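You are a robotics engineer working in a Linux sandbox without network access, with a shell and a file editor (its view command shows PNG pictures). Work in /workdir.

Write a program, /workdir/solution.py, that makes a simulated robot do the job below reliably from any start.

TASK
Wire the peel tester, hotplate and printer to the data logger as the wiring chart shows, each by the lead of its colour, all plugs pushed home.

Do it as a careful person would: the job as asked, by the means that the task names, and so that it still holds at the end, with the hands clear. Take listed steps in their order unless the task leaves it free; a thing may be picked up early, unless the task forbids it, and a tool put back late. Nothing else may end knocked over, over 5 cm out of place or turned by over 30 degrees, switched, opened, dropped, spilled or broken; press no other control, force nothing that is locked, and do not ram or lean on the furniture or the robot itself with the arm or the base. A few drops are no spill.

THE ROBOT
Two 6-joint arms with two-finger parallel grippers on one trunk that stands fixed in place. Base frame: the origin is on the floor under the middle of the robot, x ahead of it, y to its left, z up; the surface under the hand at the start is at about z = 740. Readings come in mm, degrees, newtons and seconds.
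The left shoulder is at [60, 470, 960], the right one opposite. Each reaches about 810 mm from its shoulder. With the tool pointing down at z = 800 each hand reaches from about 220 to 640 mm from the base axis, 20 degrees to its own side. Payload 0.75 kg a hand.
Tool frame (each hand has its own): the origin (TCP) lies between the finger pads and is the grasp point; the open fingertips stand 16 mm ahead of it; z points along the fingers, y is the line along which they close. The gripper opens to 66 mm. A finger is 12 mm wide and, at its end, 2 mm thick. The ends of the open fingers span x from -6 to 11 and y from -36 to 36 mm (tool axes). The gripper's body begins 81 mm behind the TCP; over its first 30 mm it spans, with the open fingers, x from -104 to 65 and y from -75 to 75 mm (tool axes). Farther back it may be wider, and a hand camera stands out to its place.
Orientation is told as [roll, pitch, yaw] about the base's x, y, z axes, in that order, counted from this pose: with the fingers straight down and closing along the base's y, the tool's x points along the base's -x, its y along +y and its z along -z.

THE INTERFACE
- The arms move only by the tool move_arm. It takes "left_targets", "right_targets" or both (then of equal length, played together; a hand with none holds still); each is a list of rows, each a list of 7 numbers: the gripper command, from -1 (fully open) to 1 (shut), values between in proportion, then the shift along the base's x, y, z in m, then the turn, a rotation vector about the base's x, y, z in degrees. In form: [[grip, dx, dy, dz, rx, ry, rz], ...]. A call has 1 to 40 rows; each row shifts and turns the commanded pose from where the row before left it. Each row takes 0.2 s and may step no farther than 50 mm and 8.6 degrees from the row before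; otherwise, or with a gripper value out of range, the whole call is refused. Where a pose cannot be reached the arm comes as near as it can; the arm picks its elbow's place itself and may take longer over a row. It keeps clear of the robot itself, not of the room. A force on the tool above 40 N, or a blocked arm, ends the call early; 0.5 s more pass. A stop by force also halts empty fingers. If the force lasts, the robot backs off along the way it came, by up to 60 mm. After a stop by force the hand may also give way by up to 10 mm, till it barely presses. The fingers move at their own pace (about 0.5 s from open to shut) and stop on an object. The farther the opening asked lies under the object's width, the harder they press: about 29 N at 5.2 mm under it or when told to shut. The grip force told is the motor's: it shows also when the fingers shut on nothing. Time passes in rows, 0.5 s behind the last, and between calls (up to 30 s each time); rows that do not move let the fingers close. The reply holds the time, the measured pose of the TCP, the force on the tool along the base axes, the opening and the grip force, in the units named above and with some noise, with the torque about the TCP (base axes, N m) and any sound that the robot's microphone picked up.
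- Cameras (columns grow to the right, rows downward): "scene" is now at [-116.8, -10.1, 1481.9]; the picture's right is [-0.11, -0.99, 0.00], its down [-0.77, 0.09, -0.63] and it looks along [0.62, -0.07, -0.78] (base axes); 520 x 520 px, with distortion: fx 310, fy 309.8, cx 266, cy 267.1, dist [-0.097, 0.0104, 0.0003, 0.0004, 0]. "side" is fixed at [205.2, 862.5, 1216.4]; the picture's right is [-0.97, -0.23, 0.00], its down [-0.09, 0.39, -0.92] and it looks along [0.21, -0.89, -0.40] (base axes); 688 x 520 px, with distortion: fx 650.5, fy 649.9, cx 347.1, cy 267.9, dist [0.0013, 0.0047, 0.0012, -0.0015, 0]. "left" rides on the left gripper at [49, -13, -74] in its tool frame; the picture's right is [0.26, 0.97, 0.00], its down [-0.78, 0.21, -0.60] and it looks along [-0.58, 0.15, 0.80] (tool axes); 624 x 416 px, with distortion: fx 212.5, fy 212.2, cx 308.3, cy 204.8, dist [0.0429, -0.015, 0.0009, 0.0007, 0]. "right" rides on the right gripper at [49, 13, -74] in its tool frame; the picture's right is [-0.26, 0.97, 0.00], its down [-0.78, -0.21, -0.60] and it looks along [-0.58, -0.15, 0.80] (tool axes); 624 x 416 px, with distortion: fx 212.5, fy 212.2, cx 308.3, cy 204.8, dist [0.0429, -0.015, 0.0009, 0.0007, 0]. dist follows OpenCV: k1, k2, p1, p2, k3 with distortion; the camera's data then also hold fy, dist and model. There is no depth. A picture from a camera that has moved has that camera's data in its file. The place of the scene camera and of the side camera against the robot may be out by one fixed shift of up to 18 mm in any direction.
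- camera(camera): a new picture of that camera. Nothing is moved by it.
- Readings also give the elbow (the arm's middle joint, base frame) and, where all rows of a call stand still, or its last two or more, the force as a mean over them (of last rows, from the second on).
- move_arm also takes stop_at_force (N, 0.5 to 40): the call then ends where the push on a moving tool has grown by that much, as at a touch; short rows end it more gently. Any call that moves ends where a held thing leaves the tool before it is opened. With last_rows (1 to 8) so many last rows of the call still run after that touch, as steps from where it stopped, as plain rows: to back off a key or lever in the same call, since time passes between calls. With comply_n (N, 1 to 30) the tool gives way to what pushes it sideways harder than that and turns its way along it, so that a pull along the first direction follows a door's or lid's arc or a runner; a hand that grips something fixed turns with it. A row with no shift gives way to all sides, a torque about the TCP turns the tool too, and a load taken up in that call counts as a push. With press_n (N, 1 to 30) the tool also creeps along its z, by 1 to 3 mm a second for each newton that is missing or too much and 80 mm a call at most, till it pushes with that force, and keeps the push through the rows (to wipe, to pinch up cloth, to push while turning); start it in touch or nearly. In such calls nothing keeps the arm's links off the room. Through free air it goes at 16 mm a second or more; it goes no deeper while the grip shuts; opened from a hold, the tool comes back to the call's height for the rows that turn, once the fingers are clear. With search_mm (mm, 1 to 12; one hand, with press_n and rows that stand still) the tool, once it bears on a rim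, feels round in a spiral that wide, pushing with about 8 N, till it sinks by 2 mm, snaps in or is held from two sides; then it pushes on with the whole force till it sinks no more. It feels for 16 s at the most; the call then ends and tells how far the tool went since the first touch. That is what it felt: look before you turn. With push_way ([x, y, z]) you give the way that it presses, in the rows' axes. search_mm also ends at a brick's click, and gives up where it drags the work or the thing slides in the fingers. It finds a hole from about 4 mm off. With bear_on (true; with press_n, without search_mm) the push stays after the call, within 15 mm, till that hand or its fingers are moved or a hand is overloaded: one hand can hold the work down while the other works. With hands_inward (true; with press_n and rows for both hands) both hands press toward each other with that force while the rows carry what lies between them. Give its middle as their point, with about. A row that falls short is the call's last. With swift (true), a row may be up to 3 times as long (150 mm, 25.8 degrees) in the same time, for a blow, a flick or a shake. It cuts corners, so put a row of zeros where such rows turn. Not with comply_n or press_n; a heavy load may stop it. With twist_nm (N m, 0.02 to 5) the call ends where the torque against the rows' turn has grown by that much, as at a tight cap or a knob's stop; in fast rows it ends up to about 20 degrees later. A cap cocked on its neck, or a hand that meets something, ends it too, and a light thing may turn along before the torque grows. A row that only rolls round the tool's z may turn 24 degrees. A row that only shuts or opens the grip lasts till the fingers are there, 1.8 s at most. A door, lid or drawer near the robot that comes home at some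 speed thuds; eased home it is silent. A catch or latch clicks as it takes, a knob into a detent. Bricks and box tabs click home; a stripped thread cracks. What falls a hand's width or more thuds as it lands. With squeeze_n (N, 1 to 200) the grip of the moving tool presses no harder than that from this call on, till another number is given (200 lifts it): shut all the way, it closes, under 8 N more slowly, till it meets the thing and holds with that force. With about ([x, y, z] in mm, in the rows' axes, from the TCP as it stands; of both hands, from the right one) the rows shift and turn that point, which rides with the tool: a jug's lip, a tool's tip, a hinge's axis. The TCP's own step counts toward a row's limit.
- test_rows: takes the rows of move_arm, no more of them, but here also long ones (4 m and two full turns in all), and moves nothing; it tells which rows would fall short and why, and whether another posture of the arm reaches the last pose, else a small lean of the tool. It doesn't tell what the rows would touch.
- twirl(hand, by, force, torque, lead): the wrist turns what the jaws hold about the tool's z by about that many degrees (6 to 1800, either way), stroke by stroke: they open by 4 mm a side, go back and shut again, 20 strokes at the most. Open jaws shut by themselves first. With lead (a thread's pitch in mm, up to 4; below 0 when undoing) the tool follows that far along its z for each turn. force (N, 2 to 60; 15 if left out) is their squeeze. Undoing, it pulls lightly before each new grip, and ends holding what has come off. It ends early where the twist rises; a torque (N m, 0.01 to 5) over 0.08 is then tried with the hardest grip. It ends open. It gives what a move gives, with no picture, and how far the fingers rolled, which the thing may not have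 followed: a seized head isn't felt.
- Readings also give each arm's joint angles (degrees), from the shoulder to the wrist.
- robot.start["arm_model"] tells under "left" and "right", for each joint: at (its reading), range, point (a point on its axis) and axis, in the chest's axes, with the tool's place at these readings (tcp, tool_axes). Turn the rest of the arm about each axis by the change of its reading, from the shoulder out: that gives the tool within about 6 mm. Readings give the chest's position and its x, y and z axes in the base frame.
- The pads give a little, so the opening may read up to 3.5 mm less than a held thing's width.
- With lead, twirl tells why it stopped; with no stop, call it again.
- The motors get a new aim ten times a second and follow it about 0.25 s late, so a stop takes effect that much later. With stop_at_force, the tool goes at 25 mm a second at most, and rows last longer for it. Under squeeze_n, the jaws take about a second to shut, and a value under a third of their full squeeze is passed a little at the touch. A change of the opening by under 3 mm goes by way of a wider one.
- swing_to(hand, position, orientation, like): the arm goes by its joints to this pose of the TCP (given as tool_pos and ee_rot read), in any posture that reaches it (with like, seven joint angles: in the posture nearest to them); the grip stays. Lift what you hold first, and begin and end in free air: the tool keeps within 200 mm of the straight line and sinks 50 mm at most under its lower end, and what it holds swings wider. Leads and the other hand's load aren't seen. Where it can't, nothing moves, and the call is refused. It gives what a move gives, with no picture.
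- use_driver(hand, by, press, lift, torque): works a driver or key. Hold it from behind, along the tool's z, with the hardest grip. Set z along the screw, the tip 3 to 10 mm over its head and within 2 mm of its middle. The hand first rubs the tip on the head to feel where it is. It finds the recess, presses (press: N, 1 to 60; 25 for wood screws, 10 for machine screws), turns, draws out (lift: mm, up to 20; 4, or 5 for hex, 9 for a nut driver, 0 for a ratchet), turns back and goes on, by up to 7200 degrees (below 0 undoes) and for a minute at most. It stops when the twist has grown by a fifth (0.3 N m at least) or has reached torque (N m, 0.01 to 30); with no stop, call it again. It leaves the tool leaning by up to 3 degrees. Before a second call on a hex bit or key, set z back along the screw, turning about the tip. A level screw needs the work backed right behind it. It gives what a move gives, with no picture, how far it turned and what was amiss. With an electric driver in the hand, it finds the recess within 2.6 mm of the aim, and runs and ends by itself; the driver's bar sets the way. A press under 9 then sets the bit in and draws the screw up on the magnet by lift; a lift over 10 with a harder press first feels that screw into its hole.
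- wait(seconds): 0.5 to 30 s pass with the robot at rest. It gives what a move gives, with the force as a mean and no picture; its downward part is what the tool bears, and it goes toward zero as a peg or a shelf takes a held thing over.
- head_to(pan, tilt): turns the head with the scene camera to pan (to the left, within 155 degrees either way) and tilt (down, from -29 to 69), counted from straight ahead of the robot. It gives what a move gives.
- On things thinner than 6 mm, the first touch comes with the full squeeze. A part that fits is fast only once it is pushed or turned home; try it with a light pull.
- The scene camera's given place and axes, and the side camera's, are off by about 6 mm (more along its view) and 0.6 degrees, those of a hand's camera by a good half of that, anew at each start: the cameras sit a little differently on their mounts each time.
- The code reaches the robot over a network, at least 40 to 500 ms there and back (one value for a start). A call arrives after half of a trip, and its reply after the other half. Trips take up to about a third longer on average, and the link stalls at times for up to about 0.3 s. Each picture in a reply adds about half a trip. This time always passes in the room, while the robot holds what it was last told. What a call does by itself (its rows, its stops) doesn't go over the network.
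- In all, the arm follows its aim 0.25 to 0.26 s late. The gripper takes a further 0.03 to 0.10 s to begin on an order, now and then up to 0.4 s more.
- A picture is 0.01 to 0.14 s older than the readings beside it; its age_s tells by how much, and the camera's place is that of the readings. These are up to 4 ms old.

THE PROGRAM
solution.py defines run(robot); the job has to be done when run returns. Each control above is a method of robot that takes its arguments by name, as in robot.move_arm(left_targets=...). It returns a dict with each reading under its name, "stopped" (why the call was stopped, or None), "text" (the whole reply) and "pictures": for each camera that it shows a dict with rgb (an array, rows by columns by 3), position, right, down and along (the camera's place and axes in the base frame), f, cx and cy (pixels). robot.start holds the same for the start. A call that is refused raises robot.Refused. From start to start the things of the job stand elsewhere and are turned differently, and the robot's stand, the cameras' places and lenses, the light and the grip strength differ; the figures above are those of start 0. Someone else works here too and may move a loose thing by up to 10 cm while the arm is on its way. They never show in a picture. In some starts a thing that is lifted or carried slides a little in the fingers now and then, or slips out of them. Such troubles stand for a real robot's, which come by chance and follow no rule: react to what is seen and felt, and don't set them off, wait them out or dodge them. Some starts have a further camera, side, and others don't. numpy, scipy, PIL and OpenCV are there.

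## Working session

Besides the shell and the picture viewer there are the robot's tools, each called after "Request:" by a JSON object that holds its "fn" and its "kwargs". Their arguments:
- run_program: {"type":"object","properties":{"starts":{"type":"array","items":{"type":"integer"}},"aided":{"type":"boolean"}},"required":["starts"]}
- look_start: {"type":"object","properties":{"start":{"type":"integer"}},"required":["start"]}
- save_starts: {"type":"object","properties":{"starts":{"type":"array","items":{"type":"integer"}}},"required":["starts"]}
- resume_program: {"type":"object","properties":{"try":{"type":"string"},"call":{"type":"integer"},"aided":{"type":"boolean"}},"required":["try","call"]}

Start 0 reads:
clock: 0.0
left_tool_pos: [343.3, 80.9, 981.7]
left_ee_rot: [0.9, 0.6, -0.2]
left_contact_force: [0.3, -0.6, 1.1]
left_moment: [-0.03, 0.03, 0.03]
left_opening: 66.0
left_gripper_force: 0.1
left_joint angles: [54.0, 26.2, 0.0, 67.9, 0.0, 87.0, 53.7]
left_elbow: [169.1, 317.8, 1201.6]
right_tool_pos: [386.3, -246.7, 1026.9]
right_ee_rot: [-0.4, 0.8, 0.2]
right_contact_force: [-0.6, 0.4, 0.7]
right_moment: [-0.01, 0.02, -0.02]
right_opening: 66.0
right_gripper_force: 0.0
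right_joint angles: [34.3, 7.7, 0.0, 86.6, 0.2, 86.6, 34.1]
right_elbow: [142.1, -416.6, 1245.8]
chest position: [-0.1, 0.1, 959.8]
chest axes: [[1.0, 0.0, 0.0], [0.0, 1.0, 0.0], [0.0, 0.0, 1.0]]
head pan, tilt: [-6.4, 51.2]
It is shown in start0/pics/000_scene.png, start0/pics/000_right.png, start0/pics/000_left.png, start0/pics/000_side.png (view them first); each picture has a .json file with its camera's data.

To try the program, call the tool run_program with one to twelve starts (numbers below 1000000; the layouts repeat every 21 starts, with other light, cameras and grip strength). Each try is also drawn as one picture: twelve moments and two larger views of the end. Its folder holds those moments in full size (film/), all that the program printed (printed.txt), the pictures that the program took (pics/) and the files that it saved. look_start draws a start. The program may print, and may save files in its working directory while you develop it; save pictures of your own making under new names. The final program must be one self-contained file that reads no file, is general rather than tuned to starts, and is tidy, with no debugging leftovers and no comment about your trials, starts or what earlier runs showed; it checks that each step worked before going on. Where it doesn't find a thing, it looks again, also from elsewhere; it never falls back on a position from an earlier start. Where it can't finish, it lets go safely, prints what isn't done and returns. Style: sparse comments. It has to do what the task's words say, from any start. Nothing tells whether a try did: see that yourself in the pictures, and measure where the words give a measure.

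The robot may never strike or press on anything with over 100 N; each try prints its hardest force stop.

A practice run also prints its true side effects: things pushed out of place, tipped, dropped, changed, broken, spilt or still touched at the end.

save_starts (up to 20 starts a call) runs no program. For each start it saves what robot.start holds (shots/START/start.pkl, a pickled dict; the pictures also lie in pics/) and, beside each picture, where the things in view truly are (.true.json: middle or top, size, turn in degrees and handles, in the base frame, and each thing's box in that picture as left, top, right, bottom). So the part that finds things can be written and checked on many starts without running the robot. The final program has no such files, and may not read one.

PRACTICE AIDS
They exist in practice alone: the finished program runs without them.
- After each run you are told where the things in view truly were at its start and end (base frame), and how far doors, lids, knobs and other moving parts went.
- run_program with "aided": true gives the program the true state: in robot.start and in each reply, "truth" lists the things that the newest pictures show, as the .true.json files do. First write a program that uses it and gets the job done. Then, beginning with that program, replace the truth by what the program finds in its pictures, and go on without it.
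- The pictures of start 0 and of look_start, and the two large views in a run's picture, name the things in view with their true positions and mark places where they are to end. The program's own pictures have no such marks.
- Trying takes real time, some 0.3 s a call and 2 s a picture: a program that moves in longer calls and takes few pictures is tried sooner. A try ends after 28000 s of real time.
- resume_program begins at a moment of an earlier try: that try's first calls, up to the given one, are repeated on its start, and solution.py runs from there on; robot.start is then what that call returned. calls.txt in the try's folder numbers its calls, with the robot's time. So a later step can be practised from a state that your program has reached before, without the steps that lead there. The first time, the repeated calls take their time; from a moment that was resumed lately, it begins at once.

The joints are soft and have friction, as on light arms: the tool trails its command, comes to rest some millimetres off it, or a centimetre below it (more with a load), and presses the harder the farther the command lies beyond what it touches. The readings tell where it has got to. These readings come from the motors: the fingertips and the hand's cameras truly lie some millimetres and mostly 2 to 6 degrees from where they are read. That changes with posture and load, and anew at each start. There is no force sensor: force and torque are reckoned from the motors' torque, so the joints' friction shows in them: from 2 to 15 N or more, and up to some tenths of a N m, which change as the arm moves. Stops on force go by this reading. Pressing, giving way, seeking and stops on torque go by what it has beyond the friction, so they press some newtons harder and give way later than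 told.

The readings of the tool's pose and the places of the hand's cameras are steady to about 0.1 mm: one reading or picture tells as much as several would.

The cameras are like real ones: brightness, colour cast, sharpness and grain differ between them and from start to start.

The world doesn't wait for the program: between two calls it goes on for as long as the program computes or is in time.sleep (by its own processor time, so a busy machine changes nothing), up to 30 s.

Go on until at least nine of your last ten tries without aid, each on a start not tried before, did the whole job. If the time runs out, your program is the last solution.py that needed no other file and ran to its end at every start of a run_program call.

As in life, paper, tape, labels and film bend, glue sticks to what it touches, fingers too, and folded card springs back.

```bash
cd /workdir; ls -laR . | head -50; cat start0/pics/*.json; nproc; free -g; python3 -V; pip list 2>/dev/null
```

```text
.:
total 16
drwxr-xr-x  4 agent agent 4096 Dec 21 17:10 .
drwxr-xr-x 22 root  root  4096 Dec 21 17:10 ..
drwxr-xr-x  2 agent agent 4096 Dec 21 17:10 pics
drwxr-xr-x  3 agent agent 4096 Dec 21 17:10 start0

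./pics:
total 8
drwxr-xr-x 2 agent agent 4096 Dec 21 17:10 .
drwxr-xr-x 4 agent agent 4096 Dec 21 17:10 ..

./start0:
total 12
drwxr-xr-x 3 agent agent 4096 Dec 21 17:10 .
drwxr-xr-x 4 agent agent 4096 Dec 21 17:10 ..
drwxr-xr-x 2 agent agent 4096 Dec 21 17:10 pics

./start0/pics:
total 1364
drwxr-xr-x 2 agent agent   4096 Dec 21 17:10 .
drwxr-xr-x 3 agent agent   4096 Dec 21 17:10 ..
-rw-r--r-- 1 agent agent    272 Jan  1  1970 000_left.json
-rw-r--r-- 1 agent agent 312977 Jan  1  1970 000_left.png
-rw-r--r-- 1 agent agent    275 Jan  1  1970 000_right.json
-rw-r--r-- 1 agent agent 307325 Jan  1  1970 000_right.png
-rw-r--r-- 1 agent agent    274 Jan  1  1970 000_scene.json
-rw-r--r-- 1 agent agent 305180 Jan  1  1970 000_scene.png
-rw-r--r-- 1 agent agent    274 Jan  1  1970 000_side.json
-rw-r--r-- 1 agent agent 436931 Jan  1  1970 000_side.png
{"position": [294.4, 66.7, 1056.7], "right": [-0.2538, 0.9671, 0.0184], "down": [0.7823, 0.1941, 0.5919], "along": [0.5688, 0.1646, -0.8058], "f": 212.5, "cx": 308.3, "cy": 204.8, "fy": 212.2, "dist": [0.0429, -0.015, 0.0009, 0.0007, 0], "model": "radial", "age_s": 0.044}{"position": [338.4, -232.4, 1101.8], "right": [0.2514, 0.9678, -0.0088], "down": [0.785, -0.1986, 0.5867], "along": [0.5661, -0.1544, -0.8097], "f": 212.5, "cx": 308.3, "cy": 204.8, "fy": 212.2, "dist": [0.0429, -0.015, 0.0009, 0.0007, 0], "model": "radial", "age_s": 0.015}{"position": [-116.8, -10.1, 1481.9], "right": [-0.111, -0.9938, 0.0], "down": [-0.7749, 0.0865, -0.6261], "along": [0.6222, -0.0695, -0.7798], "f": 310.0, "cx": 266.0, "cy": 267.1, "fy": 309.8, "dist": [-0.097, 0.0104, 0.0003, 0.0004, 0], "model": "radial", "age_s": 0.021}{"position": [205.2, 862.5, 1216.4], "right": [-0.9733, -0.2294, 0.0], "down": [-0.0913, 0.3873, -0.9174], "along": [0.2104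, -0.893, -0.3979], "f": 650.5, "cx": 347.1, "cy": 267.9, "fy": 649.9, "dist": [0.0013, 0.0047, 0.0012, -0.0015, 0], "model": "radial", "age_s": 0.099}2
               total        used        free      shared  buff/cache   available
Mem:               3           0           3           0           0           3
Swap:              0           0           0
Python 3.13.15
```

View /workdir/start0/pics/000_scene.png

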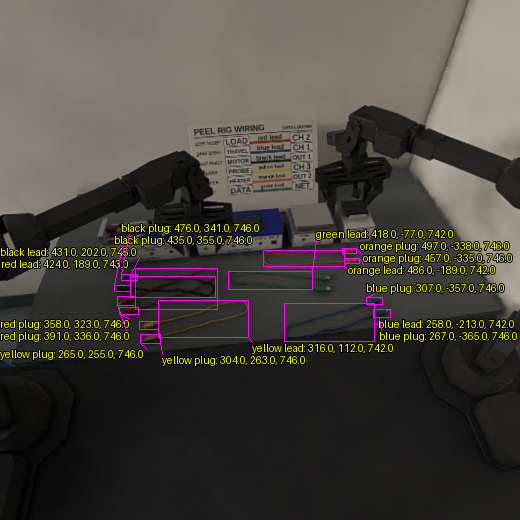

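View /workdir/start0/pics/000_right.png

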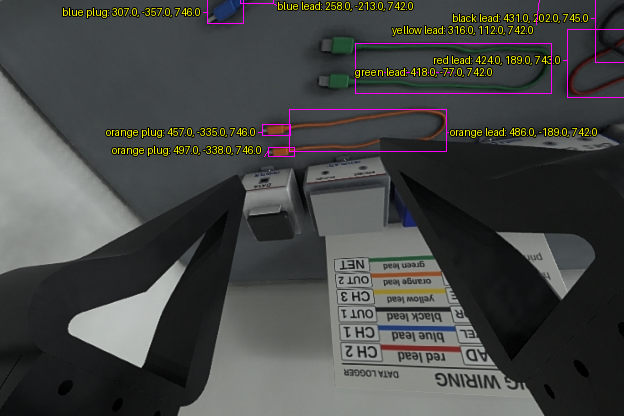

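View /workdir/start0/pics/000_left.png

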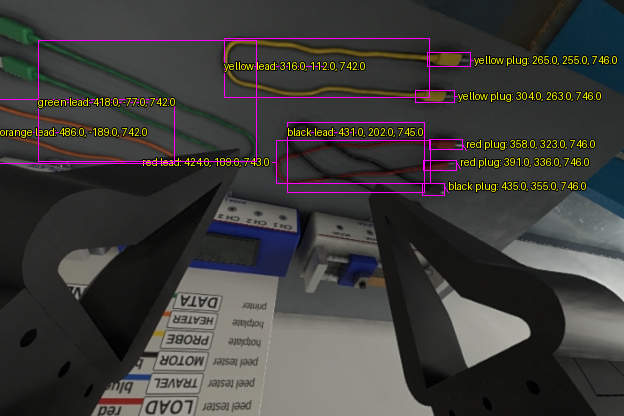

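View /workdir/start0/pics/000_side.png

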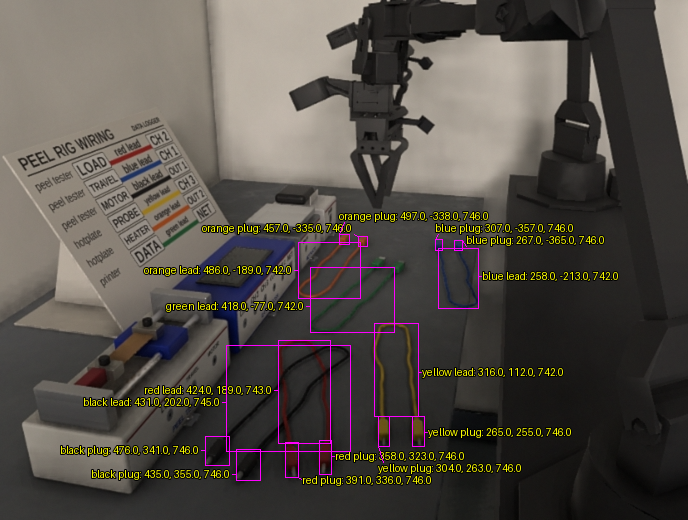

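Request:
{"fn": "save_starts", "kwargs": {"starts": [0,1,2,3,4,5,6,7,8,9,10,11,12,13,14,15,16,17,18,19]}}

```text
shots/0: start.pkl, pics/000_scene.true.json, pics/000_right.true.json, pics/000_left.true.json, pics/000_side.true.json
shots/1: start.pkl, pics/000_scene.true.json, pics/000_right.true.json, pics/000_left.true.json, pics/000_side.true.json
shots/2: start.pkl, pics/000_scene.true.json, pics/000_right.true.json, pics/000_left.true.json, pics/000_side.true.json
shots/3: start.pkl, pics/000_scene.true.json, pics/000_right.true.json, pics/000_left.true.json, pics/000_side.true.json
shots/4: start.pkl, pics/000_scene.true.json, pics/000_right.true.json, pics/000_left.true.json, pics/000_side.true.json
shots/5: start.pkl, pics/000_scene.true.json, pics/000_right.true.json, pics/000_left.true.json, pics/000_side.true.json
shots/6: start.pkl, pics/000_scene.true.json, pics/000_right.true.json, pics/000_left.true.json, pics/000_side.true.json
shots/7: start.pkl, pics/000_scene.true.json, pics/000_right.true.json, pics/000_left.true.json, pics/000_side.true.json
shots/8: start.pkl, pics/000_scene.true.json, pics/000_right.true.json, pics/000_left.true.json, pics/000_side.true.json
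shots/9: start.pkl, pics/000_scene.true.json, pics/000_right.true.json, pics/000_left.true.json, pics/000_side.true.json
shots/10: start.pkl, pics/000_scene.true.json, pics/000_right.true.json, pics/000_left.true.json, pics/000_side.true.json
shots/11: start.pkl, pics/000_scene.true.json, pics/000_right.true.json, pics/000_left.true.json, pics/000_side.true.json
shots/12: start.pkl, pics/000_scene.true.json, pics/000_right.true.json, pics/000_left.true.json, pics/000_side.true.json
shots/13: start.pkl, pics/000_scene.true.json, pics/000_right.true.json, pics/000_left.true.json, pics/000_side.true.json
shots/14: start.pkl, pics/000_scene.true.json, pics/000_right.true.json, pics/000_left.true.json, pics/000_side.true.json
shots/15: start.pkl, pics/000_scene.true.json, pics/000_right.true.json, pics/000_left.true.json, pics/000_side.true.json
shots/16: start.pkl, pics/000_scene.true.json, pics/000_right.true.json, pics/000_left.true.json, pics/000_side.true.json
shots/17: start.pkl, pics/000_scene.true.json, pics/000_right.true.json, pics/000_left.true.json, pics/000_side.true.json
shots/18: start.pkl, pics/000_scene.true.json, pics/000_right.true.json, pics/000_left.true.json, pics/000_side.true.json
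shots/19: start.pkl, pics/000_scene.true.json, pics/000_right.true.json, pics/000_left.true.json, pics/000_side.true.json
```

```bash
cd /workdir; ls -R shots | head -40; python3 -c "
import numpy, scipy, cv2, PIL; print(numpy.__version__, scipy.__version__, cv2.__version__, PIL.__version__)"; python3 -c "help('modules')" 2>/dev/null | head -100; which gcc g++ cc clang; fc-list | head
```

```text
shots:
0
1
10
11
12
13
14
15
16
17
18
19
2
3
4
5
6
7
8
9

shots/0:
pics
start.pkl

shots/0/pics:
000_left.json
000_left.png
000_left.true.json
000_right.json
000_right.png
000_right.true.json
000_scene.json
000_scene.png
000_scene.true.json
000_side.json
000_side.png
000_side.true.json

2.3.5 1.16.1 4.12.0 12.3.0

Please wait a moment while I gather a list of all available modules...

OpenGL              _stat               fcntl               readline
PIL                 _statistics         filecmp             reprlib
__future__          _string             fileinput           resource
__hello__           _strptime           fnmatch             rlcompleter
__phello__          _struct             fractions           robot_link
_abc                _suggestions        fsspec              runpy
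_aix_support        _symtable           ftplib              sched
_android_support    _sysconfig          functools           scipy
_apple_support      _sysconfigdata__linux_x86_64-linux-gnu gc                  secrets
_ast                _testbuffer         genericpath         select
_asyncio            _testcapi           getopt              selectors
_bisect             _testclinic         getpass             shelve
_blake2             _testclinic_limited gettext             shlex
_bz2                _testexternalinspection glfw                shutil
_codecs             _testimportmultiple glob                signal
_codecs_cn          _testinternalcapi   graphlib            site
_codecs_hk          _testlimitedcapi    grp                 smtplib
_codecs_iso2022     _testmultiphase     gzip                socket
_codecs_jp          _testsinglephase    hashlib             socketserver
_codecs_kr          _thread             heapq               sqlite3
_codecs_tw          _threading_local    hmac                sre_compile
_collections        _tokenize           html                sre_constants
_collections_abc    _tracemalloc        http                sre_parse
_colorize           _typing             idlelib             ssl
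_compat_pickle      _uuid               imaplib             stat
_compression        _warnings           importlib           statistics
_contextvars        _weakref            importlib_resources string
_csv                _weakrefset         inspect             stringprep
_ctypes             _xxtestfuzz         io                  struct
_ctypes_test        _zoneinfo           ipaddress           subprocess
_curses             abc                 itertools           symtable
_curses_panel       absl                json                sys
_datetime           antigravity         keyword             sysconfig
_dbm                argparse            linecache           syslog
_decimal            array               locale              tabnanny
_elementtree        ast                 logging             tarfile
_functools          asyncio             lzma                tempfile
_gdbm               atexit              mailbox             termios
_hashlib            base64              marshal             test
_heapq              bdb                 math                textwrap
_imp                binascii            mimetypes           this
_interpchannels     bisect              mmap                threading
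_interpqueues       builtins            modulefinder        time
_interpreters       bz2                 mujoco              timeit
_io                 cProfile            multiprocessing     tkinter
_ios_support        calendar            netrc               token
_json               cmath               ntpath              tokenize
_locale             cmd                 nturl2path          tomllib
_lsprof             code                numbers             trace
_lzma               codecs              numpy               traceback
_markupbase         codeop              opcode              tracemalloc
_md5                collections         operator            tty
_multibytecodec     colorsys            optparse            turtle
_multiprocessing    compileall          os                  turtledemo
_opcode             concurrent          pathlib             types
_opcode_metadata    configparser        pdb                 typing
_operator           contextlib          pickle              typing_extensions
_osx_support        contextvars         pickletools         unicodedata
_pickle             copy                pkgutil             unittest
_posixshmem         copyreg             platform            urllib
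_posixsubprocess    csv                 plistlib            uuid
_py_abc             ctypes              poplib              venv
_pydatetime         curses              posix               warnings
_pydecimal          cv2                 posixpath           wave
_pyio               dataclasses         pprint              weakref
_pylong             datetime            profile             webbrowser
_pyrepl             dbm                 pstats              wsgiref
_queue              decimal             pty                 xml
_random             difflib             pwd                 xmlrpc
_sha1               dis                 py_compile          xxlimited
_sha2               doctest             pyclbr              xxlimited_35
_sha3               email               pydoc               xxsubtype
_signal             encodings           pydoc_data          zipapp
_sitebuiltins       ensurepip           pyexpat             zipfile
_socket             enum                queue               zipimport
_sqlite3            errno               quopri              zipp
_sre                etils               random              zlib
_ssl                faulthandler        re                  zoneinfo

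Enter any module name to get more help.  Or, type "modules spam" to search
for modules whose name or summary contain the string "spam".
which: no gcc in (/usr/local/sbin:/usr/local/bin:/usr/sbin:/usr/bin:/sbin:/bin)
which: no g++ in (/usr/local/sbin:/usr/local/bin:/usr/sbin:/usr/bin:/sbin:/bin)
which: no cc in (/usr/local/sbin:/usr/local/bin:/usr/sbin:/usr/bin:/sbin:/bin)
which: no clang in (/usr/local/sbin:/usr/local/bin:/usr/sbin:/usr/bin:/sbin:/bin)
bash: fc-list: command not found
```

```bash
cd /workdir; python3 -c "
import pickle, json
s=pickle.load(open('shots/0/start.pkl','rb'))
for k,v in s.items():
    if k=='pictures':
        for c,p in v.items(): print(c,{a:(b if a!='rgb' else b.shape) for a,b in p.items()})
    else: print(k,repr(v))
"; for c in scene left right side; do echo; echo $c; cat shots/0/pics/000_$c.true.json; done
```

```text
stopped None
text 'clock: 0.0\nleft_tool_pos: [343.3, 80.9, 981.7]\nleft_ee_rot: [0.9, 0.6, -0.2]\nleft_contact_force: [0.3, -0.6, 1.1]\nleft_moment: [-0.03, 0.03, 0.03]\nleft_opening: 66.0\nleft_gripper_force: 0.1\nleft_joint angles: [54.0, 26.2, 0.0, 67.9, 0.0, 87.0, 53.7]\nleft_elbow: [169.1, 317.8, 1201.6]\nright_tool_pos: [386.3, -246.7, 1026.9]\nright_ee_rot: [-0.4, 0.8, 0.2]\nright_contact_force: [-0.6, 0.4, 0.7]\nright_moment: [-0.01, 0.02, -0.02]\nright_opening: 66.0\nright_gripper_force: 0.0\nright_joint angles: [34.3, 7.7, 0.0, 86.6, 0.2, 86.6, 34.1]\nright_elbow: [142.1, -416.6, 1245.8]\nchest position: [-0.1, 0.1, 959.8]\nchest axes: [[1.0, 0.0, 0.0], [0.0, 1.0, 0.0], [0.0, 0.0, 1.0]]\nhead pan, tilt: [-6.4, 51.2]'
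clock 0.0
left_tool_pos [343.3, 80.9, 981.7]
left_ee_rot [0.9, 0.6, -0.2]
left_contact_force [0.3, -0.6, 1.1]
left_moment [-0.03, 0.03, 0.03]
left_opening 66.0
left_gripper_force 0.1
left_joint angles [54.0, 26.2, 0.0, 67.9, 0.0, 87.0, 53.7]
left_elbow [169.1, 317.8, 1201.6]
right_tool_pos [386.3, -246.7, 1026.9]
right_ee_rot [-0.4, 0.8, 0.2]
right_contact_force [-0.6, 0.4, 0.7]
right_moment [-0.01, 0.02, -0.02]
right_opening 66.0
right_gripper_force 0.0
right_joint angles [34.3, 7.7, 0.0, 86.6, 0.2, 86.6, 34.1]
right_elbow [142.1, -416.6, 1245.8]
chest position [-0.1, 0.1, 959.8]
chest axes [[1.0, 0.0, 0.0], [0.0, 1.0, 0.0], [0.0, 0.0, 1.0]]
head pan, tilt [-6.4, 51.2]
scene {'position': array([-116.8,  -10.1, 1481.9]), 'right': array([-0.111 , -0.9938,  0.    ]), 'down': array([-0.7749,  0.0865, -0.6261]), 'along': array([ 0.6222, -0.0695, -0.7798]), 'f': 310.0, 'cx': 266.0, 'cy': 267.1, 'fy': 309.8, 'dist': array([-0.097 ,  0.0104,  0.0003,  0.0004,  0.    ]), 'model': 'radial', 'age_s': 0.021, 'rgb': (520, 520, 3)}
right {'position': array([ 338.4, -232.4, 1101.8]), 'right': array([ 0.2514,  0.9678, -0.0088]), 'down': array([ 0.785 , -0.1986,  0.5867]), 'along': array([ 0.5661, -0.1544, -0.8097]), 'f': 212.5, 'cx': 308.3, 'cy': 204.8, 'fy': 212.2, 'dist': array([ 0.0429, -0.015 ,  0.0009,  0.0007,  0.    ]), 'model': 'radial', 'age_s': 0.015, 'rgb': (416, 624, 3)}
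left {'position': array([ 294.4,   66.7, 1056.7]), 'right': array([-0.2538,  0.9671,  0.0184]), 'down': array([0.7823, 0.1941, 0.5919]), 'along': array([ 0.5688,  0.1646, -0.8058]), 'f': 212.5, 'cx': 308.3, 'cy': 204.8, 'fy': 212.2, 'dist': array([ 0.0429, -0.015 ,  0.0009,  0.0007,  0.    ]), 'model': 'radial', 'age_s': 0.044, 'rgb': (416, 624, 3)}
side {'position': array([ 205.2,  862.5, 1216.4]), 'right': array([-0.9733, -0.2294,  0.    ]), 'down': array([-0.0913,  0.3873, -0.9174]), 'along': array([ 0.2104, -0.893 , -0.3979]), 'f': 650.5, 'cx': 347.1, 'cy': 267.9, 'fy': 649.9, 'dist': array([ 0.0013,  0.0047,  0.0012, -0.0015,  0.    ]), 'model': 'radial', 'age_s': 0.099, 'rgb': (520, 688, 3)}
arm_model {'left': {'at': [53.98, 26.19, 0.01, 67.93, -0.02, 86.97, 53.73], 'range': [[-175.0, 175.0], [-104.0, 70.0], [0.0, 0.0], [2.0, 178.0], [-175.0, 175.0], [-105.0, 126.0], [-175.0, 175.0]], 'point': [[60.0, 470.0, -48.0], [60.0, 470.0, 0.0], [60.0, 470.0, 0.0], [169.3, 319.7, 242.9], [286.6, 158.3, 228.5], [345.2, 77.6, 221.4], [344.1, 79.3, 116.6]], 'axis': [[0.0, 0.0, -1.0], [0.8089, 0.588, 0.0], [0.0, 0.0, 0.0], [0.8089, 0.588, 0.0], [-0.5865, 0.8068, 0.0719], [0.8089, 0.588, 0.0003], [0.0109, -0.0156, 0.9998]], 'slides': [False, False, False, False, False, False, False], 'tcp': [343.1, 80.8, 21.6], 'tool_axes': [[-0.9999, 0.0035, 0.0102], [0.0037, 0.9999, 0.0156], [-0.0101, 0.0156, -0.9998]]}, 'right': {'at': [34.34, 7.72, 0.0, 86.61, 0.19, 86.59, 34.09], 'range': [[-175.0, 175.0], [-104.0, 70.0], [0.0, 0.0], [2.0, 178.0], [-175.0, 175.0], [-105.0, 126.0], [-175.0, 175.0]], 'point': [[60.0, -470.0, -48.1], [60.0, -470.0, 0.0], [60.0, -470.0, 0.0], [142.0, -414.0, 289.3], [306.7, -301.5, 274.2], [389.0, -245.2, 266.7], [387.4, -245.9, 161.9]], 'axis': [[0.0, 0.0, 1.0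], [-0.5641, 0.8257, 0.0], [0.0, 0.0, 0.0], [-0.5641, 0.8257, 0.0], [0.8233, 0.5625, -0.0754], [-0.5639, 0.8258, 0.0033], [-0.015, -0.0062, -0.9999]], 'slides': [False, False, False, False, False, False, False], 'tcp': [386.1, -246.5, 66.9], 'tool_axes': [[-0.9999, -0.0034, 0.0142], [-0.0034, 1.0, -0.0062], [-0.0142, -0.0062, -0.9999]]}}

scene
{"time_s": 0.0, "things": [{"name": "red lead", "centre": [424.0, 189.0, 743.0], "corners": [[362.0, 300.0, 746.0], [447.0, 81.0, 742.0], [480.0, 92.0, 742.0], [401.0, 314.0, 747.0]], "top_z": 747.0, "box": [135, 268, 217, 309]}, {"name": "red plug", "centre": [358.0, 323.0, 746.0], "size": [12.0, 12.0, 52.0], "yaw": 11.0, "tilt": 90, "foot_top_z": [740.0, 752.0], "box": [119, 307, 138, 314]}, {"name": "red plug", "centre": [391.0, 336.0, 746.0], "size": [12.0, 12.0, 52.0], "yaw": 24.0, "tilt": 88, "foot_top_z": [740.0, 753.0], "box": [117, 296, 135, 305]}, {"name": "blue lead", "centre": [258.0, -213.0, 742.0], "corners": [[220.0, -106.0, 742.0], [263.0, -341.0, 746.0], [302.0, -334.0, 746.0], [248.0, -97.0, 742.0]], "top_z": 746.0, "box": [284, 303, 374, 341]}, {"name": "blue plug", "centre": [267.0, -365.0, 746.0], "size": [12.0, 12.0, 52.0], "yaw": -169.0, "tilt": 90, "foot_top_z": [740.0, 752.0], "box": [373, 309, 390, 317]}, {"name": "blue plug", "centre": [307.0, -357.0, 746.0], "size": [12.0, 12.0, 52.0], "yaw": -169.0, "tilt": 90, "foot_top_z": [740.0, 752.0], "box": [366, 297, 382, 304]}, {"name": "black lead", "centre": [431.0, 202.0, 745.0], "corners": [[385.0, 98.0, 744.0], [417.0, 90.0, 745.0], [474.0, 319.0, 746.0], [432.0, 333.0, 746.0]], "top_z": 747.0, "box": [130, 276, 215, 297]}, {"name": "black plug", "centre": [435.0, 355.0, 746.0], "size": [13.0, 13.0, 48.0], "yaw": -6.0, "tilt": 90, "foot_top_z": [740.0, 753.0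], "box": [114, 285, 130, 291]}, {"name": "black plug", "centre": [476.0, 341.0, 746.0], "size": [13.0, 13.0, 48.0], "yaw": -4.0, "tilt": 90, "foot_top_z": [740.0, 753.0], "box": [121, 274, 137, 280]}, {"name": "yellow lead", "centre": [316.0, 112.0, 742.0], "corners": [[270.0, 231.0, 746.0], [320.0, -1.0, 742.0], [353.0, 4.0, 742.0], [309.0, 240.0, 746.0]], "top_z": 746.0, "box": [158, 300, 248, 337]}, {"name": "yellow plug", "centre": [265.0, 255.0, 746.0], "size": [12.0, 12.0, 52.0], "yaw": 12.0, "tilt": 90, "foot_top_z": [740.0, 752.0], "box": [140, 334, 160, 343]}, {"name": "yellow plug", "centre": [304.0, 263.0, 746.0], "size": [12.0, 12.0, 52.0], "yaw": 12.0, "tilt": 90, "foot_top_z": [740.0, 752.0], "box": [139, 321, 158, 329]}, {"name": "orange lead", "centre": [486.0, -189.0, 742.0], "corners": [[458.0, -314.0, 746.0], [498.0, -316.0, 746.0], [510.0, -78.0, 742.0], [482.0, -74.0, 742.0]], "top_z": 746.0, "box": [263, 250, 344, 266]}, {"name": "orange plug", "centre": [457.0, -335.0, 746.0], "size": [13.0, 13.0, 48.0], "yaw": 176.0, "tilt": 90, "foot_top_z": [740.0, 753.0], "box": [344, 258, 359, 263]}, {"name": "orange plug", "centre": [497.0, -338.0, 746.0], "size": [13.0, 13.0, 48.0], "yaw": 176.0, "tilt": 90, "foot_top_z": [740.0, 753.0], "box": [342, 248, 356, 253]}, {"name": "green lead", "centre": [418.0, -77.0, 742.0], "corners": [[371.0, -196.0, 746.0], [410.0, -205.0, 746.0], [458.0, 31.0, 742.0], [429.0, 38.0, 742.0]], "top_z": 746.0, "box": [228, 271, 312, 289]}]}
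left
{"time_s": 0.0, "things": [{"name": "red lead", "centre": [424.0, 189.0, 743.0], "corners": [[362.0, 300.0, 746.0], [447.0, 81.0, 742.0], [480.0, 92.0, 742.0], [401.0, 314.0, 747.0]], "top_z": 747.0, "box": [276, 140, 430, 183]}, {"name": "red plug", "centre": [358.0, 323.0, 746.0], "size": [12.0, 12.0, 52.0], "yaw": 11.0, "tilt": 90, "foot_top_z": [740.0, 752.0], "box": [429, 139, 462, 149]}, {"name": "red plug", "centre": [391.0, 336.0, 746.0], "size": [12.0, 12.0, 52.0], "yaw": 24.0, "tilt": 88, "foot_top_z": [740.0, 753.0], "box": [423, 160, 456, 170]}, {"name": "blue lead", "centre": [258.0, -213.0, 742.0], "corners": [[220.0, -106.0, 742.0], [263.0, -341.0, 746.0], [302.0, -334.0, 746.0], [248.0, -97.0, 742.0]], "top_z": 746.0}, {"name": "blue plug", "centre": [267.0, -365.0, 746.0], "size": [12.0, 12.0, 52.0], "yaw": -169.0, "tilt": 90, "foot_top_z": [740.0, 752.0]}, {"name": "blue plug", "centre": [307.0, -357.0, 746.0], "size": [12.0, 12.0, 52.0], "yaw": -169.0, "tilt": 90, "foot_top_z": [740.0, 752.0]}, {"name": "black lead", "centre": [431.0, 202.0, 745.0], "corners": [[385.0, 98.0, 744.0], [417.0, 90.0, 745.0], [474.0, 319.0, 746.0], [432.0, 333.0, 746.0]], "top_z": 747.0, "box": [287, 122, 424, 192]}, {"name": "black plug", "centre": [435.0, 355.0, 746.0], "size": [13.0, 13.0, 48.0], "yaw": -6.0, "tilt": 90, "foot_top_z": [740.0, 753.0], "box": [422, 183, 444, 195]}, {"name": "black plug", "centre": [476.0, 341.0, 746.0], "size": [13.0, 13.0, 48.0], "yaw": -4.0, "tilt": 90, "foot_top_z": [740.0, 753.0]}, {"name": "yellow lead", "centre": [316.0, 112.0, 742.0], "corners": [[270.0, 231.0, 746.0], [320.0, -1.0, 742.0], [353.0, 4.0, 742.0], [309.0, 240.0, 746.0]], "top_z": 746.0, "box": [224, 38, 429, 97]}, {"name": "yellow plug", "centre": [265.0, 255.0, 746.0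], "size": [12.0, 12.0, 52.0], "yaw": 12.0, "tilt": 90, "foot_top_z": [740.0, 752.0], "box": [427, 52, 470, 66]}, {"name": "yellow plug", "centre": [304.0, 263.0, 746.0], "size": [12.0, 12.0, 52.0], "yaw": 12.0, "tilt": 90, "foot_top_z": [740.0, 752.0], "box": [415, 90, 454, 102]}, {"name": "orange lead", "centre": [486.0, -189.0, 742.0], "corners": [[458.0, -314.0, 746.0], [498.0, -316.0, 746.0], [510.0, -78.0, 742.0], [482.0, -74.0, 742.0]], "top_z": 746.0, "box": [-21, 99, 174, 163]}, {"name": "orange plug", "centre": [457.0, -335.0, 746.0], "size": [13.0, 13.0, 48.0], "yaw": 176.0, "tilt": 90, "foot_top_z": [740.0, 753.0]}, {"name": "orange plug", "centre": [497.0, -338.0, 746.0], "size": [13.0, 13.0, 48.0], "yaw": 176.0, "tilt": 90, "foot_top_z": [740.0, 753.0]}, {"name": "green lead", "centre": [418.0, -77.0, 742.0], "corners": [[371.0, -196.0, 746.0], [410.0, -205.0, 746.0], [458.0, 31.0, 742.0], [429.0, 38.0, 742.0]], "top_z": 746.0, "box": [38, 40, 256, 161]}]}
right
{"time_s": 0.0, "things": [{"name": "red lead", "centre": [424.0, 189.0, 743.0], "corners": [[362.0, 300.0, 746.0], [447.0, 81.0, 742.0], [480.0, 92.0, 742.0], [401.0, 314.0, 747.0]], "top_z": 747.0, "box": [567, 29, 638, 97]}, {"name": "red plug", "centre": [358.0, 323.0, 746.0], "size": [12.0, 12.0, 52.0], "yaw": 11.0, "tilt": 90, "foot_top_z": [740.0, 752.0]}, {"name": "red plug", "centre": [391.0, 336.0, 746.0], "size": [12.0, 12.0, 52.0], "yaw": 24.0, "tilt": 88, "foot_top_z": [740.0, 753.0]}, {"name": "blue lead", "centre": [258.0, -213.0, 742.0], "corners": [[220.0, -106.0, 742.0], [263.0, -341.0, 746.0], [302.0, -334.0, 746.0], [248.0, -97.0, 742.0]], "top_z": 746.0, "box": [240, -16, 273, 3]}, {"name": "blue plug", "centre": [267.0, -365.0, 746.0], "size": [12.0, 12.0, 52.0], "yaw": -169.0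, "tilt": 90, "foot_top_z": [740.0, 752.0]}, {"name": "blue plug", "centre": [307.0, -357.0, 746.0], "size": [12.0, 12.0, 52.0], "yaw": -169.0, "tilt": 90, "foot_top_z": [740.0, 752.0], "box": [207, -3, 243, 23]}, {"name": "black lead", "centre": [431.0, 202.0, 745.0], "corners": [[385.0, 98.0, 744.0], [417.0, 90.0, 745.0], [474.0, 319.0, 746.0], [432.0, 333.0, 746.0]], "top_z": 747.0, "box": [595, -1, 635, 62]}, {"name": "black plug", "centre": [435.0, 355.0, 746.0], "size": [13.0, 13.0, 48.0], "yaw": -6.0, "tilt": 90, "foot_top_z": [740.0, 753.0]}, {"name": "black plug", "centre": [476.0, 341.0, 746.0], "size": [13.0, 13.0, 48.0], "yaw": -4.0, "tilt": 90, "foot_top_z": [740.0, 753.0]}, {"name": "yellow lead", "centre": [316.0, 112.0, 742.0], "corners": [[270.0, 231.0, 746.0], [320.0, -1.0, 742.0], [353.0, 4.0, 742.0], [309.0, 240.0, 746.0]], "top_z": 746.0, "box": [540, -15, 559, -11]}, {"name": "yellow plug", "centre": [265.0, 255.0, 746.0], "size": [12.0, 12.0, 52.0], "yaw": 12.0, "tilt": 90, "foot_top_z": [740.0, 752.0]}, {"name": "yellow plug", "centre": [304.0, 263.0, 746.0], "size": [12.0, 12.0, 52.0], "yaw": 12.0, "tilt": 90, "foot_top_z": [740.0, 752.0]}, {"name": "orange lead", "centre": [486.0, -189.0, 742.0], "corners": [[458.0, -314.0, 746.0], [498.0, -316.0, 746.0], [510.0, -78.0, 742.0], [482.0, -74.0, 742.0]], "top_z": 746.0, "box": [289, 109, 446, 151]}, {"name": "orange plug", "centre": [457.0, -335.0, 746.0], "size": [13.0, 13.0, 48.0], "yaw": 176.0, "tilt": 90, "foot_top_z": [740.0, 753.0], "box": [262, 124, 290, 135]}, {"name": "orange plug", "centre": [497.0, -338.0, 746.0], "size": [13.0, 13.0, 48.0], "yaw": 176.0, "tilt": 90, "foot_top_z": [740.0, 753.0], "box": [268, 147, 294, 156]}, {"name": "green lead", "centre": [418.0, -77.0, 742.0], "corners":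 [[371.0, -196.0, 746.0], [410.0, -205.0, 746.0], [458.0, 31.0, 742.0], [429.0, 38.0, 742.0]], "top_z": 746.0, "box": [355, 43, 551, 93]}]}
side
{"time_s": 0.0, "things": [{"name": "red lead", "centre": [424.0, 189.0, 743.0], "corners": [[362.0, 300.0, 746.0], [447.0, 81.0, 742.0], [480.0, 92.0, 742.0], [401.0, 314.0, 747.0]], "top_z": 747.0, "box": [278, 340, 330, 443]}, {"name": "red plug", "centre": [358.0, 323.0, 746.0], "size": [12.0, 12.0, 52.0], "yaw": 11.0, "tilt": 90, "foot_top_z": [740.0, 752.0], "box": [319, 440, 331, 474]}, {"name": "red plug", "centre": [391.0, 336.0, 746.0], "size": [12.0, 12.0, 52.0], "yaw": 24.0, "tilt": 88, "foot_top_z": [740.0, 753.0], "box": [285, 442, 298, 477]}, {"name": "blue lead", "centre": [258.0, -213.0, 742.0], "corners": [[220.0, -106.0, 742.0], [263.0, -341.0, 746.0], [302.0, -334.0, 746.0], [248.0, -97.0, 742.0]], "top_z": 746.0, "box": [438, 248, 478, 308]}, {"name": "blue plug", "centre": [267.0, -365.0, 746.0], "size": [12.0, 12.0, 52.0], "yaw": -169.0, "tilt": 90, "foot_top_z": [740.0, 752.0], "box": [454, 240, 462, 250]}, {"name": "blue plug", "centre": [307.0, -357.0, 746.0], "size": [12.0, 12.0, 52.0], "yaw": -169.0, "tilt": 90, "foot_top_z": [740.0, 752.0], "box": [435, 239, 442, 250]}, {"name": "black lead", "centre": [431.0, 202.0, 745.0], "corners": [[385.0, 98.0, 744.0], [417.0, 90.0, 745.0], [474.0, 319.0, 746.0], [432.0, 333.0, 746.0]], "top_z": 747.0, "box": [226, 345, 350, 451]}, {"name": "black plug", "centre": [435.0, 355.0, 746.0], "size": [13.0, 13.0, 48.0], "yaw": -6.0, "tilt": 90, "foot_top_z": [740.0, 753.0], "box": [236, 449, 260, 480]}, {"name": "black plug", "centre": [476.0, 341.0, 746.0], "size": [13.0, 13.0, 48.0], "yaw": -4.0, "tilt": 90, "foot_top_z": [740.0, 753.0], "box": [205, 436, 229, 465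]}, {"name": "yellow lead", "centre": [316.0, 112.0, 742.0], "corners": [[270.0, 231.0, 746.0], [320.0, -1.0, 742.0], [353.0, 4.0, 742.0], [309.0, 240.0, 746.0]], "top_z": 746.0, "box": [374, 323, 418, 416]}, {"name": "yellow plug", "centre": [265.0, 255.0, 746.0], "size": [12.0, 12.0, 52.0], "yaw": 12.0, "tilt": 90, "foot_top_z": [740.0, 752.0], "box": [412, 416, 424, 446]}, {"name": "yellow plug", "centre": [304.0, 263.0, 746.0], "size": [12.0, 12.0, 52.0], "yaw": 12.0, "tilt": 90, "foot_top_z": [740.0, 752.0], "box": [378, 416, 389, 446]}, {"name": "orange lead", "centre": [486.0, -189.0, 742.0], "corners": [[458.0, -314.0, 746.0], [498.0, -316.0, 746.0], [510.0, -78.0, 742.0], [482.0, -74.0, 742.0]], "top_z": 746.0, "box": [298, 242, 360, 298]}, {"name": "orange plug", "centre": [457.0, -335.0, 746.0], "size": [13.0, 13.0, 48.0], "yaw": 176.0, "tilt": 90, "foot_top_z": [740.0, 753.0], "box": [358, 236, 367, 246]}, {"name": "orange plug", "centre": [497.0, -338.0, 746.0], "size": [13.0, 13.0, 48.0], "yaw": 176.0, "tilt": 90, "foot_top_z": [740.0, 753.0], "box": [339, 234, 349, 244]}, {"name": "green lead", "centre": [418.0, -77.0, 742.0], "corners": [[371.0, -196.0, 746.0], [410.0, -205.0, 746.0], [458.0, 31.0, 742.0], [429.0, 38.0, 742.0]], "top_z": 746.0, "box": [310, 267, 394, 332]}]}
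```

Request:
{"fn": "save_starts", "kwargs": {"starts": [20,21,22,23,24,25]}}

```text
shots/20: start.pkl, pics/000_scene.true.json, pics/000_right.true.json, pics/000_left.true.json, pics/000_side.true.json
shots/21: start.pkl, pics/000_scene.true.json, pics/000_right.true.json, pics/000_left.true.json, pics/000_side.true.json
shots/22: start.pkl, pics/000_scene.true.json, pics/000_right.true.json, pics/000_left.true.json, pics/000_side.true.json
shots/23: start.pkl, pics/000_scene.true.json, pics/000_right.true.json, pics/000_left.true.json, pics/000_side.true.json
shots/24: start.pkl, pics/000_scene.true.json, pics/000_right.true.json, pics/000_left.true.json, pics/000_side.true.json
shots/25: start.pkl, pics/000_scene.true.json, pics/000_right.true.json, pics/000_left.true.json, pics/000_side.true.json
```

```bash
cd /workdir; mkdir -p v; cat > lib0.py <<'E'
import pickle, json, numpy as np, cv2
from PIL import Image
def load(s): return pickle.load(open(f'shots/{s}/start.pkl','rb'))
def save(name, im): Image.fromarray(np.clip(im,0,255).astype(np.uint8)).save(name)
def up(im,k,interp=cv2.INTER_CUBIC): return cv2.resize(im,None,fx=k,fy=k,interpolation=interp)
def gam(im,g=0.6): return 255*(im/255.)**g
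def tile(ims,n):
    h=max(i.shape[0] for i in ims); w=max(i.shape[1] for i in ims)
    m=(len(ims)+n-1)//n
    o=np.zeros((m*h,n*w,3),np.uint8)
    for k,i in enumerate(ims):
        o[k//n*h:k//n*h+i.shape[0],k%n*w:k%n*w+i.shape[1]]=np.clip(i,0,255)
    return o
E
python3 -c "
from lib0 import *
for a in range(0,24,6):
    ims=[]
    for s in range(a,a+6):
        S=load(s); p=S['pictures']
        im=gam(p['side']['rgb'],0.75).astype(np.uint8).copy()
        cv2.putText(im,str(s),(10,30),0,1,(255,0,0),2)
        ims.append(im)
    save(f'v/side{a}.png',tile(ims,3))
for s in range(26):
    S=load(s); p=S['pictures']
    print(s,S['left_tool_pos'],S['right_tool_pos'],S['chest position'],S['head pan, tilt'],[(c,q['rgb'].shape[:2],q['f'],q['position'].round().tolist()) for c,q in p.items() if c in('scene','side')], p['left']['f'],p['right']['f'], S['arm_model']['left']['point'][1])
"
```

```text
0 [343.3, 80.9, 981.7] [386.3, -246.7, 1026.9] [-0.1, 0.1, 959.8] [-6.4, 51.2] [('scene', (520, 520), 310.0, [-117.0, -10.0, 1482.0]), ('side', (520, 688), 650.5, [205.0, 862.0, 1216.0])] 212.5 212.5 [60.0, 470.0, 0.0]
1 [277.9, 78.9, 1056.4] [305.2, -178.1, 1068.9] [-0.0, -0.1, 960.1] [0.2, 52.5] [('scene', (520, 520), 262.6, [-118.0, 0.0, 1480.0]), ('side', (520, 688), 636.4, [183.0, 880.0, 1133.0])] 212.5 212.5 [60.0, 470.0, 0.0]
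2 [351.4, 19.9, 981.8] [315.5, -274.4, 1112.7] [-0.0, 0.2, 960.0] [-3.0, 45.2] [('scene', (520, 520), 286.6, [-109.0, -5.0, 1492.0]), ('side', (520, 688), 570.1, [362.0, 796.0, 1290.0])] 212.5 212.5 [60.0, 470.0, 0.0]
3 [337.1, 104.7, 982.6] [323.7, -141.2, 1038.3] [-0.0, 0.1, 960.1] [1.2, 46.1] [('scene', (520, 520), 315.2, [-110.0, 2.0, 1490.0]), ('side', (520, 688), 710.3, [-145.0, 960.0, 1395.0])] 212.5 212.5 [60.0, 470.0, 0.0]
4 [330.1, 127.0, 1044.1] [330.9, -121.8, 1045.5] [0.1, 0.0, 959.9] [5.2, 53.9] [('scene', (520, 520), 307.1, [-120.0, 8.0, 1478.0]), ('side', (520, 688), 572.9, [104.0, 869.0, 1220.0])] 212.5 212.5 [60.0, 470.0, 0.0]
5 [278.7, 75.6, 1059.0] [311.9, -165.4, 1096.1] [-0.0, 0.0, 960.1] [7.5, 43.8] [('scene', (520, 520), 257.2, [-108.0, 13.0, 1494.0]), ('side', (520, 688), 546.3, [34.0, 824.0, 1267.0])] 212.5 212.5 [60.0, 470.0, 0.0]
6 [334.4, 111.6, 982.6] [371.5, -189.9, 1021.5] [-0.1, -0.1, 959.9] [-0.5, 54.5] [('scene', (520, 520), 310.5, [-120.0, -1.0, 1477.0]), ('side', (520, 688), 628.3, [120.0, 821.0, 1227.0])] 212.5 212.5 [60.0, 470.0, 0.0]
7 [305.1, 178.0, 1102.7] [336.0, -105.4, 983.1] [-0.0, -0.0, 960.1] [8.2, 58.0] [('scene', (520, 520), 280.1, [-126.0, 12.0, 1472.0]), ('side', (520, 688), 678.9, [-218.0, -470.0, 1239.0])] 212.5 212.5 [60.0, 470.0, 0.0]
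8 [331.9, 119.6, 982.7] [320.1, -149.1, 1050.6] [0.0, 0.1, 960.0] [8.6, 51.5] [('scene', (520, 520), 299.7, [-118.0, 14.0, 1481.0]), ('side', (520, 688), 710.3, [-339.0, 1337.0, 1534.0])] 212.5 212.5 [60.0, 470.0, 0.0]
9 [330.4, 123.6, 983.2] [343.7, -237.6, 1089.2] [0.0, -0.0, 960.0] [0.4, 47.5] [('scene', (520, 520), 311.6, [-112.0, 0.0, 1488.0]), ('side', (520, 688), 710.3, [6.0, 1109.0, 1410.0])] 212.5 212.5 [60.0, 470.0, 0.0]
10 [323.2, 142.9, 1050.6] [353.3, -221.8, 1051.2] [0.1, 0.0, 959.9] [5.6, 46.1] [('scene', (520, 520), 303.3, [-110.0, 9.0, 1490.0]), ('side', (520, 688), 636.3, [130.0, 924.0, 1226.0])] 212.5 212.5 [60.0, 470.0, 0.0]
11 [344.1, 78.3, 1018.5] [315.6, -159.0, 1055.0] [0.0, -0.1, 960.0] [4.3, 45.7] [('scene', (520, 520), 263.6, [-110.0, 7.0, 1491.0]), ('side', (520, 688), 710.3, [370.0, 1138.0, 1323.0])] 212.5 212.5 [60.0, 470.0, 0.0]
12 [321.5, 147.1, 1009.5] [384.9, -159.5, 982.8] [0.1, 0.2, 960.0] [0.3, 53.5] [('scene', (520, 520), 278.7, [-119.0, 0.0, 1478.0]), ('side', (520, 688), 710.3, [11.0, 1123.0, 1438.0])] 212.5 212.5 [60.0, 470.0, 0.0]
13 [345.0, 74.8, 1014.7] [377.3, -177.6, 983.0] [-0.0, -0.2, 959.9] [-0.4, 61.1] [('scene', (520, 520), 274.1, [-130.0, -0.0, 1467.0]), ('side', (520, 688), 679.1, [146.0, 890.0, 1101.0])] 212.5 212.5 [60.0, 470.0, 0.0]
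14 [347.5, 58.0, 982.1] [323.2, -321.5, 1037.5] [0.0, -0.0, 960.1] [-9.5, 58.4] [('scene', (520, 520), 257.2, [-127.0, -13.0, 1471.0]), ('side', (520, 688), 570.7, [285.0, 766.0, 1214.0])] 212.5 212.5 [60.0, 470.0, 0.0]
15 [334.4, 111.9, 1016.2] [323.0, -141.4, 1009.7] [0.0, -0.2, 960.1] [10.6, 44.8] [('scene', (520, 520), 283.4, [-110.0, 18.0, 1493.0]), ('side', (520, 688), 710.3, [-250.0, -478.0, 1213.0])] 212.5 212.5 [60.0, 470.0, 0.0]
16 [320.5, 149.1, 1030.1] [333.1, -114.7, 1012.1] [0.0, -0.2, 960.1] [0.6, 55.2] [('scene', (520, 520), 288.5, [-122.0, 1.0, 1476.0]), ('side', (520, 688), 710.3, [6.0, 1150.0, 1364.0])] 212.5 212.5 [60.0, 470.0, 0.0]
17 [341.8, 85.6, 1011.4] [416.0, -304.3, 1047.7] [0.1, 0.0, 960.1] [-3.4, 55.2] [('scene', (520, 520), 263.6, [-122.0, -5.0, 1476.0]), ('side', (520, 688), 619.1, [242.0, 863.0, 1204.0])] 212.5 212.5 [60.0, 470.0, 0.0]
18 [340.7, 89.6, 982.1] [315.8, -158.4, 1058.8] [0.1, 0.1, 960.0] [-3.5, 53.6] [('scene', (520, 520), 303.0, [-119.0, -5.0, 1478.0]), ('side', (520, 688), 579.8, [199.0, 816.0, 1208.0])] 212.5 212.5 [60.0, 470.0, 0.0]
19 [331.3, 120.7, 1032.0] [308.2, -171.9, 1054.2] [0.1, 0.1, 959.8] [7.5, 51.5] [('scene', (520, 520), 256.7, [-117.0, 12.0, 1481.0]), ('side', (520, 688), 661.5, [190.0, 888.0, 1208.0])] 212.5 212.5 [60.0, 470.0, 0.0]
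20 [325.9, 135.5, 1052.5] [337.3, -99.8, 982.6] [0.0, -0.1, 960.1] [6.9, 50.5] [('scene', (520, 520), 292.9, [-116.0, 11.0, 1483.0]), ('side', (520, 688), 667.6, [33.0, 900.0, 1093.0])] 212.5 212.5 [60.0, 470.0, 0.0]
21 [330.6, 123.9, 982.3] [311.2, -165.7, 1053.4] [-0.1, 0.1, 960.0] [-3.6, 53.8] [('scene', (520, 520), 310.7, [-120.0, -6.0, 1478.0]), ('side', (520, 688), 710.3, [-134.0, 1104.0, 1323.0])] 212.5 212.5 [60.0, 470.0, 0.0]
22 [280.7, 67.7, 1044.3] [308.3, -172.5, 1061.1] [-0.1, 0.1, 960.0] [-1.6, 44.1] [('scene', (520, 520), 306.9, [-108.0, -3.0, 1494.0]), ('side', (520, 688), 600.4, [225.0, 866.0, 1209.0])] 212.5 212.5 [60.0, 470.0, 0.0]
23 [348.4, 51.8, 982.2] [447.1, -311.3, 1012.1] [-0.0, -0.1, 959.9] [-9.6, 44.6] [('scene', (520, 520), 274.3, [-110.0, -16.0, 1493.0]), ('side', (520, 688), 652.1, [63.0, 783.0, 1129.0])] 212.5 212.5 [60.0, 470.0, 0.0]
24 [279.2, 73.4, 1062.4] [316.7, -156.6, 1064.7] [-0.1, -0.0, 959.8] [-2.0, 50.1] [('scene', (520, 520), 255.7, [-115.0, -3.0, 1484.0]), ('side', (520, 688), 551.6, [136.0, 742.0, 1228.0])] 212.5 212.5 [60.0, 470.0, 0.0]
25 [369.9, 194.0, 1032.8] [333.7, -113.3, 1015.3] [0.0, -0.0, 960.1] [7.3, 46.3] [('scene', (520, 520), 265.4, [-111.0, 12.0, 1490.0]), ('side', (520, 688), 643.3, [-12.0, 814.0, 1231.0])] 212.5 212.5 [60.0, 470.0, 0.0]
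```

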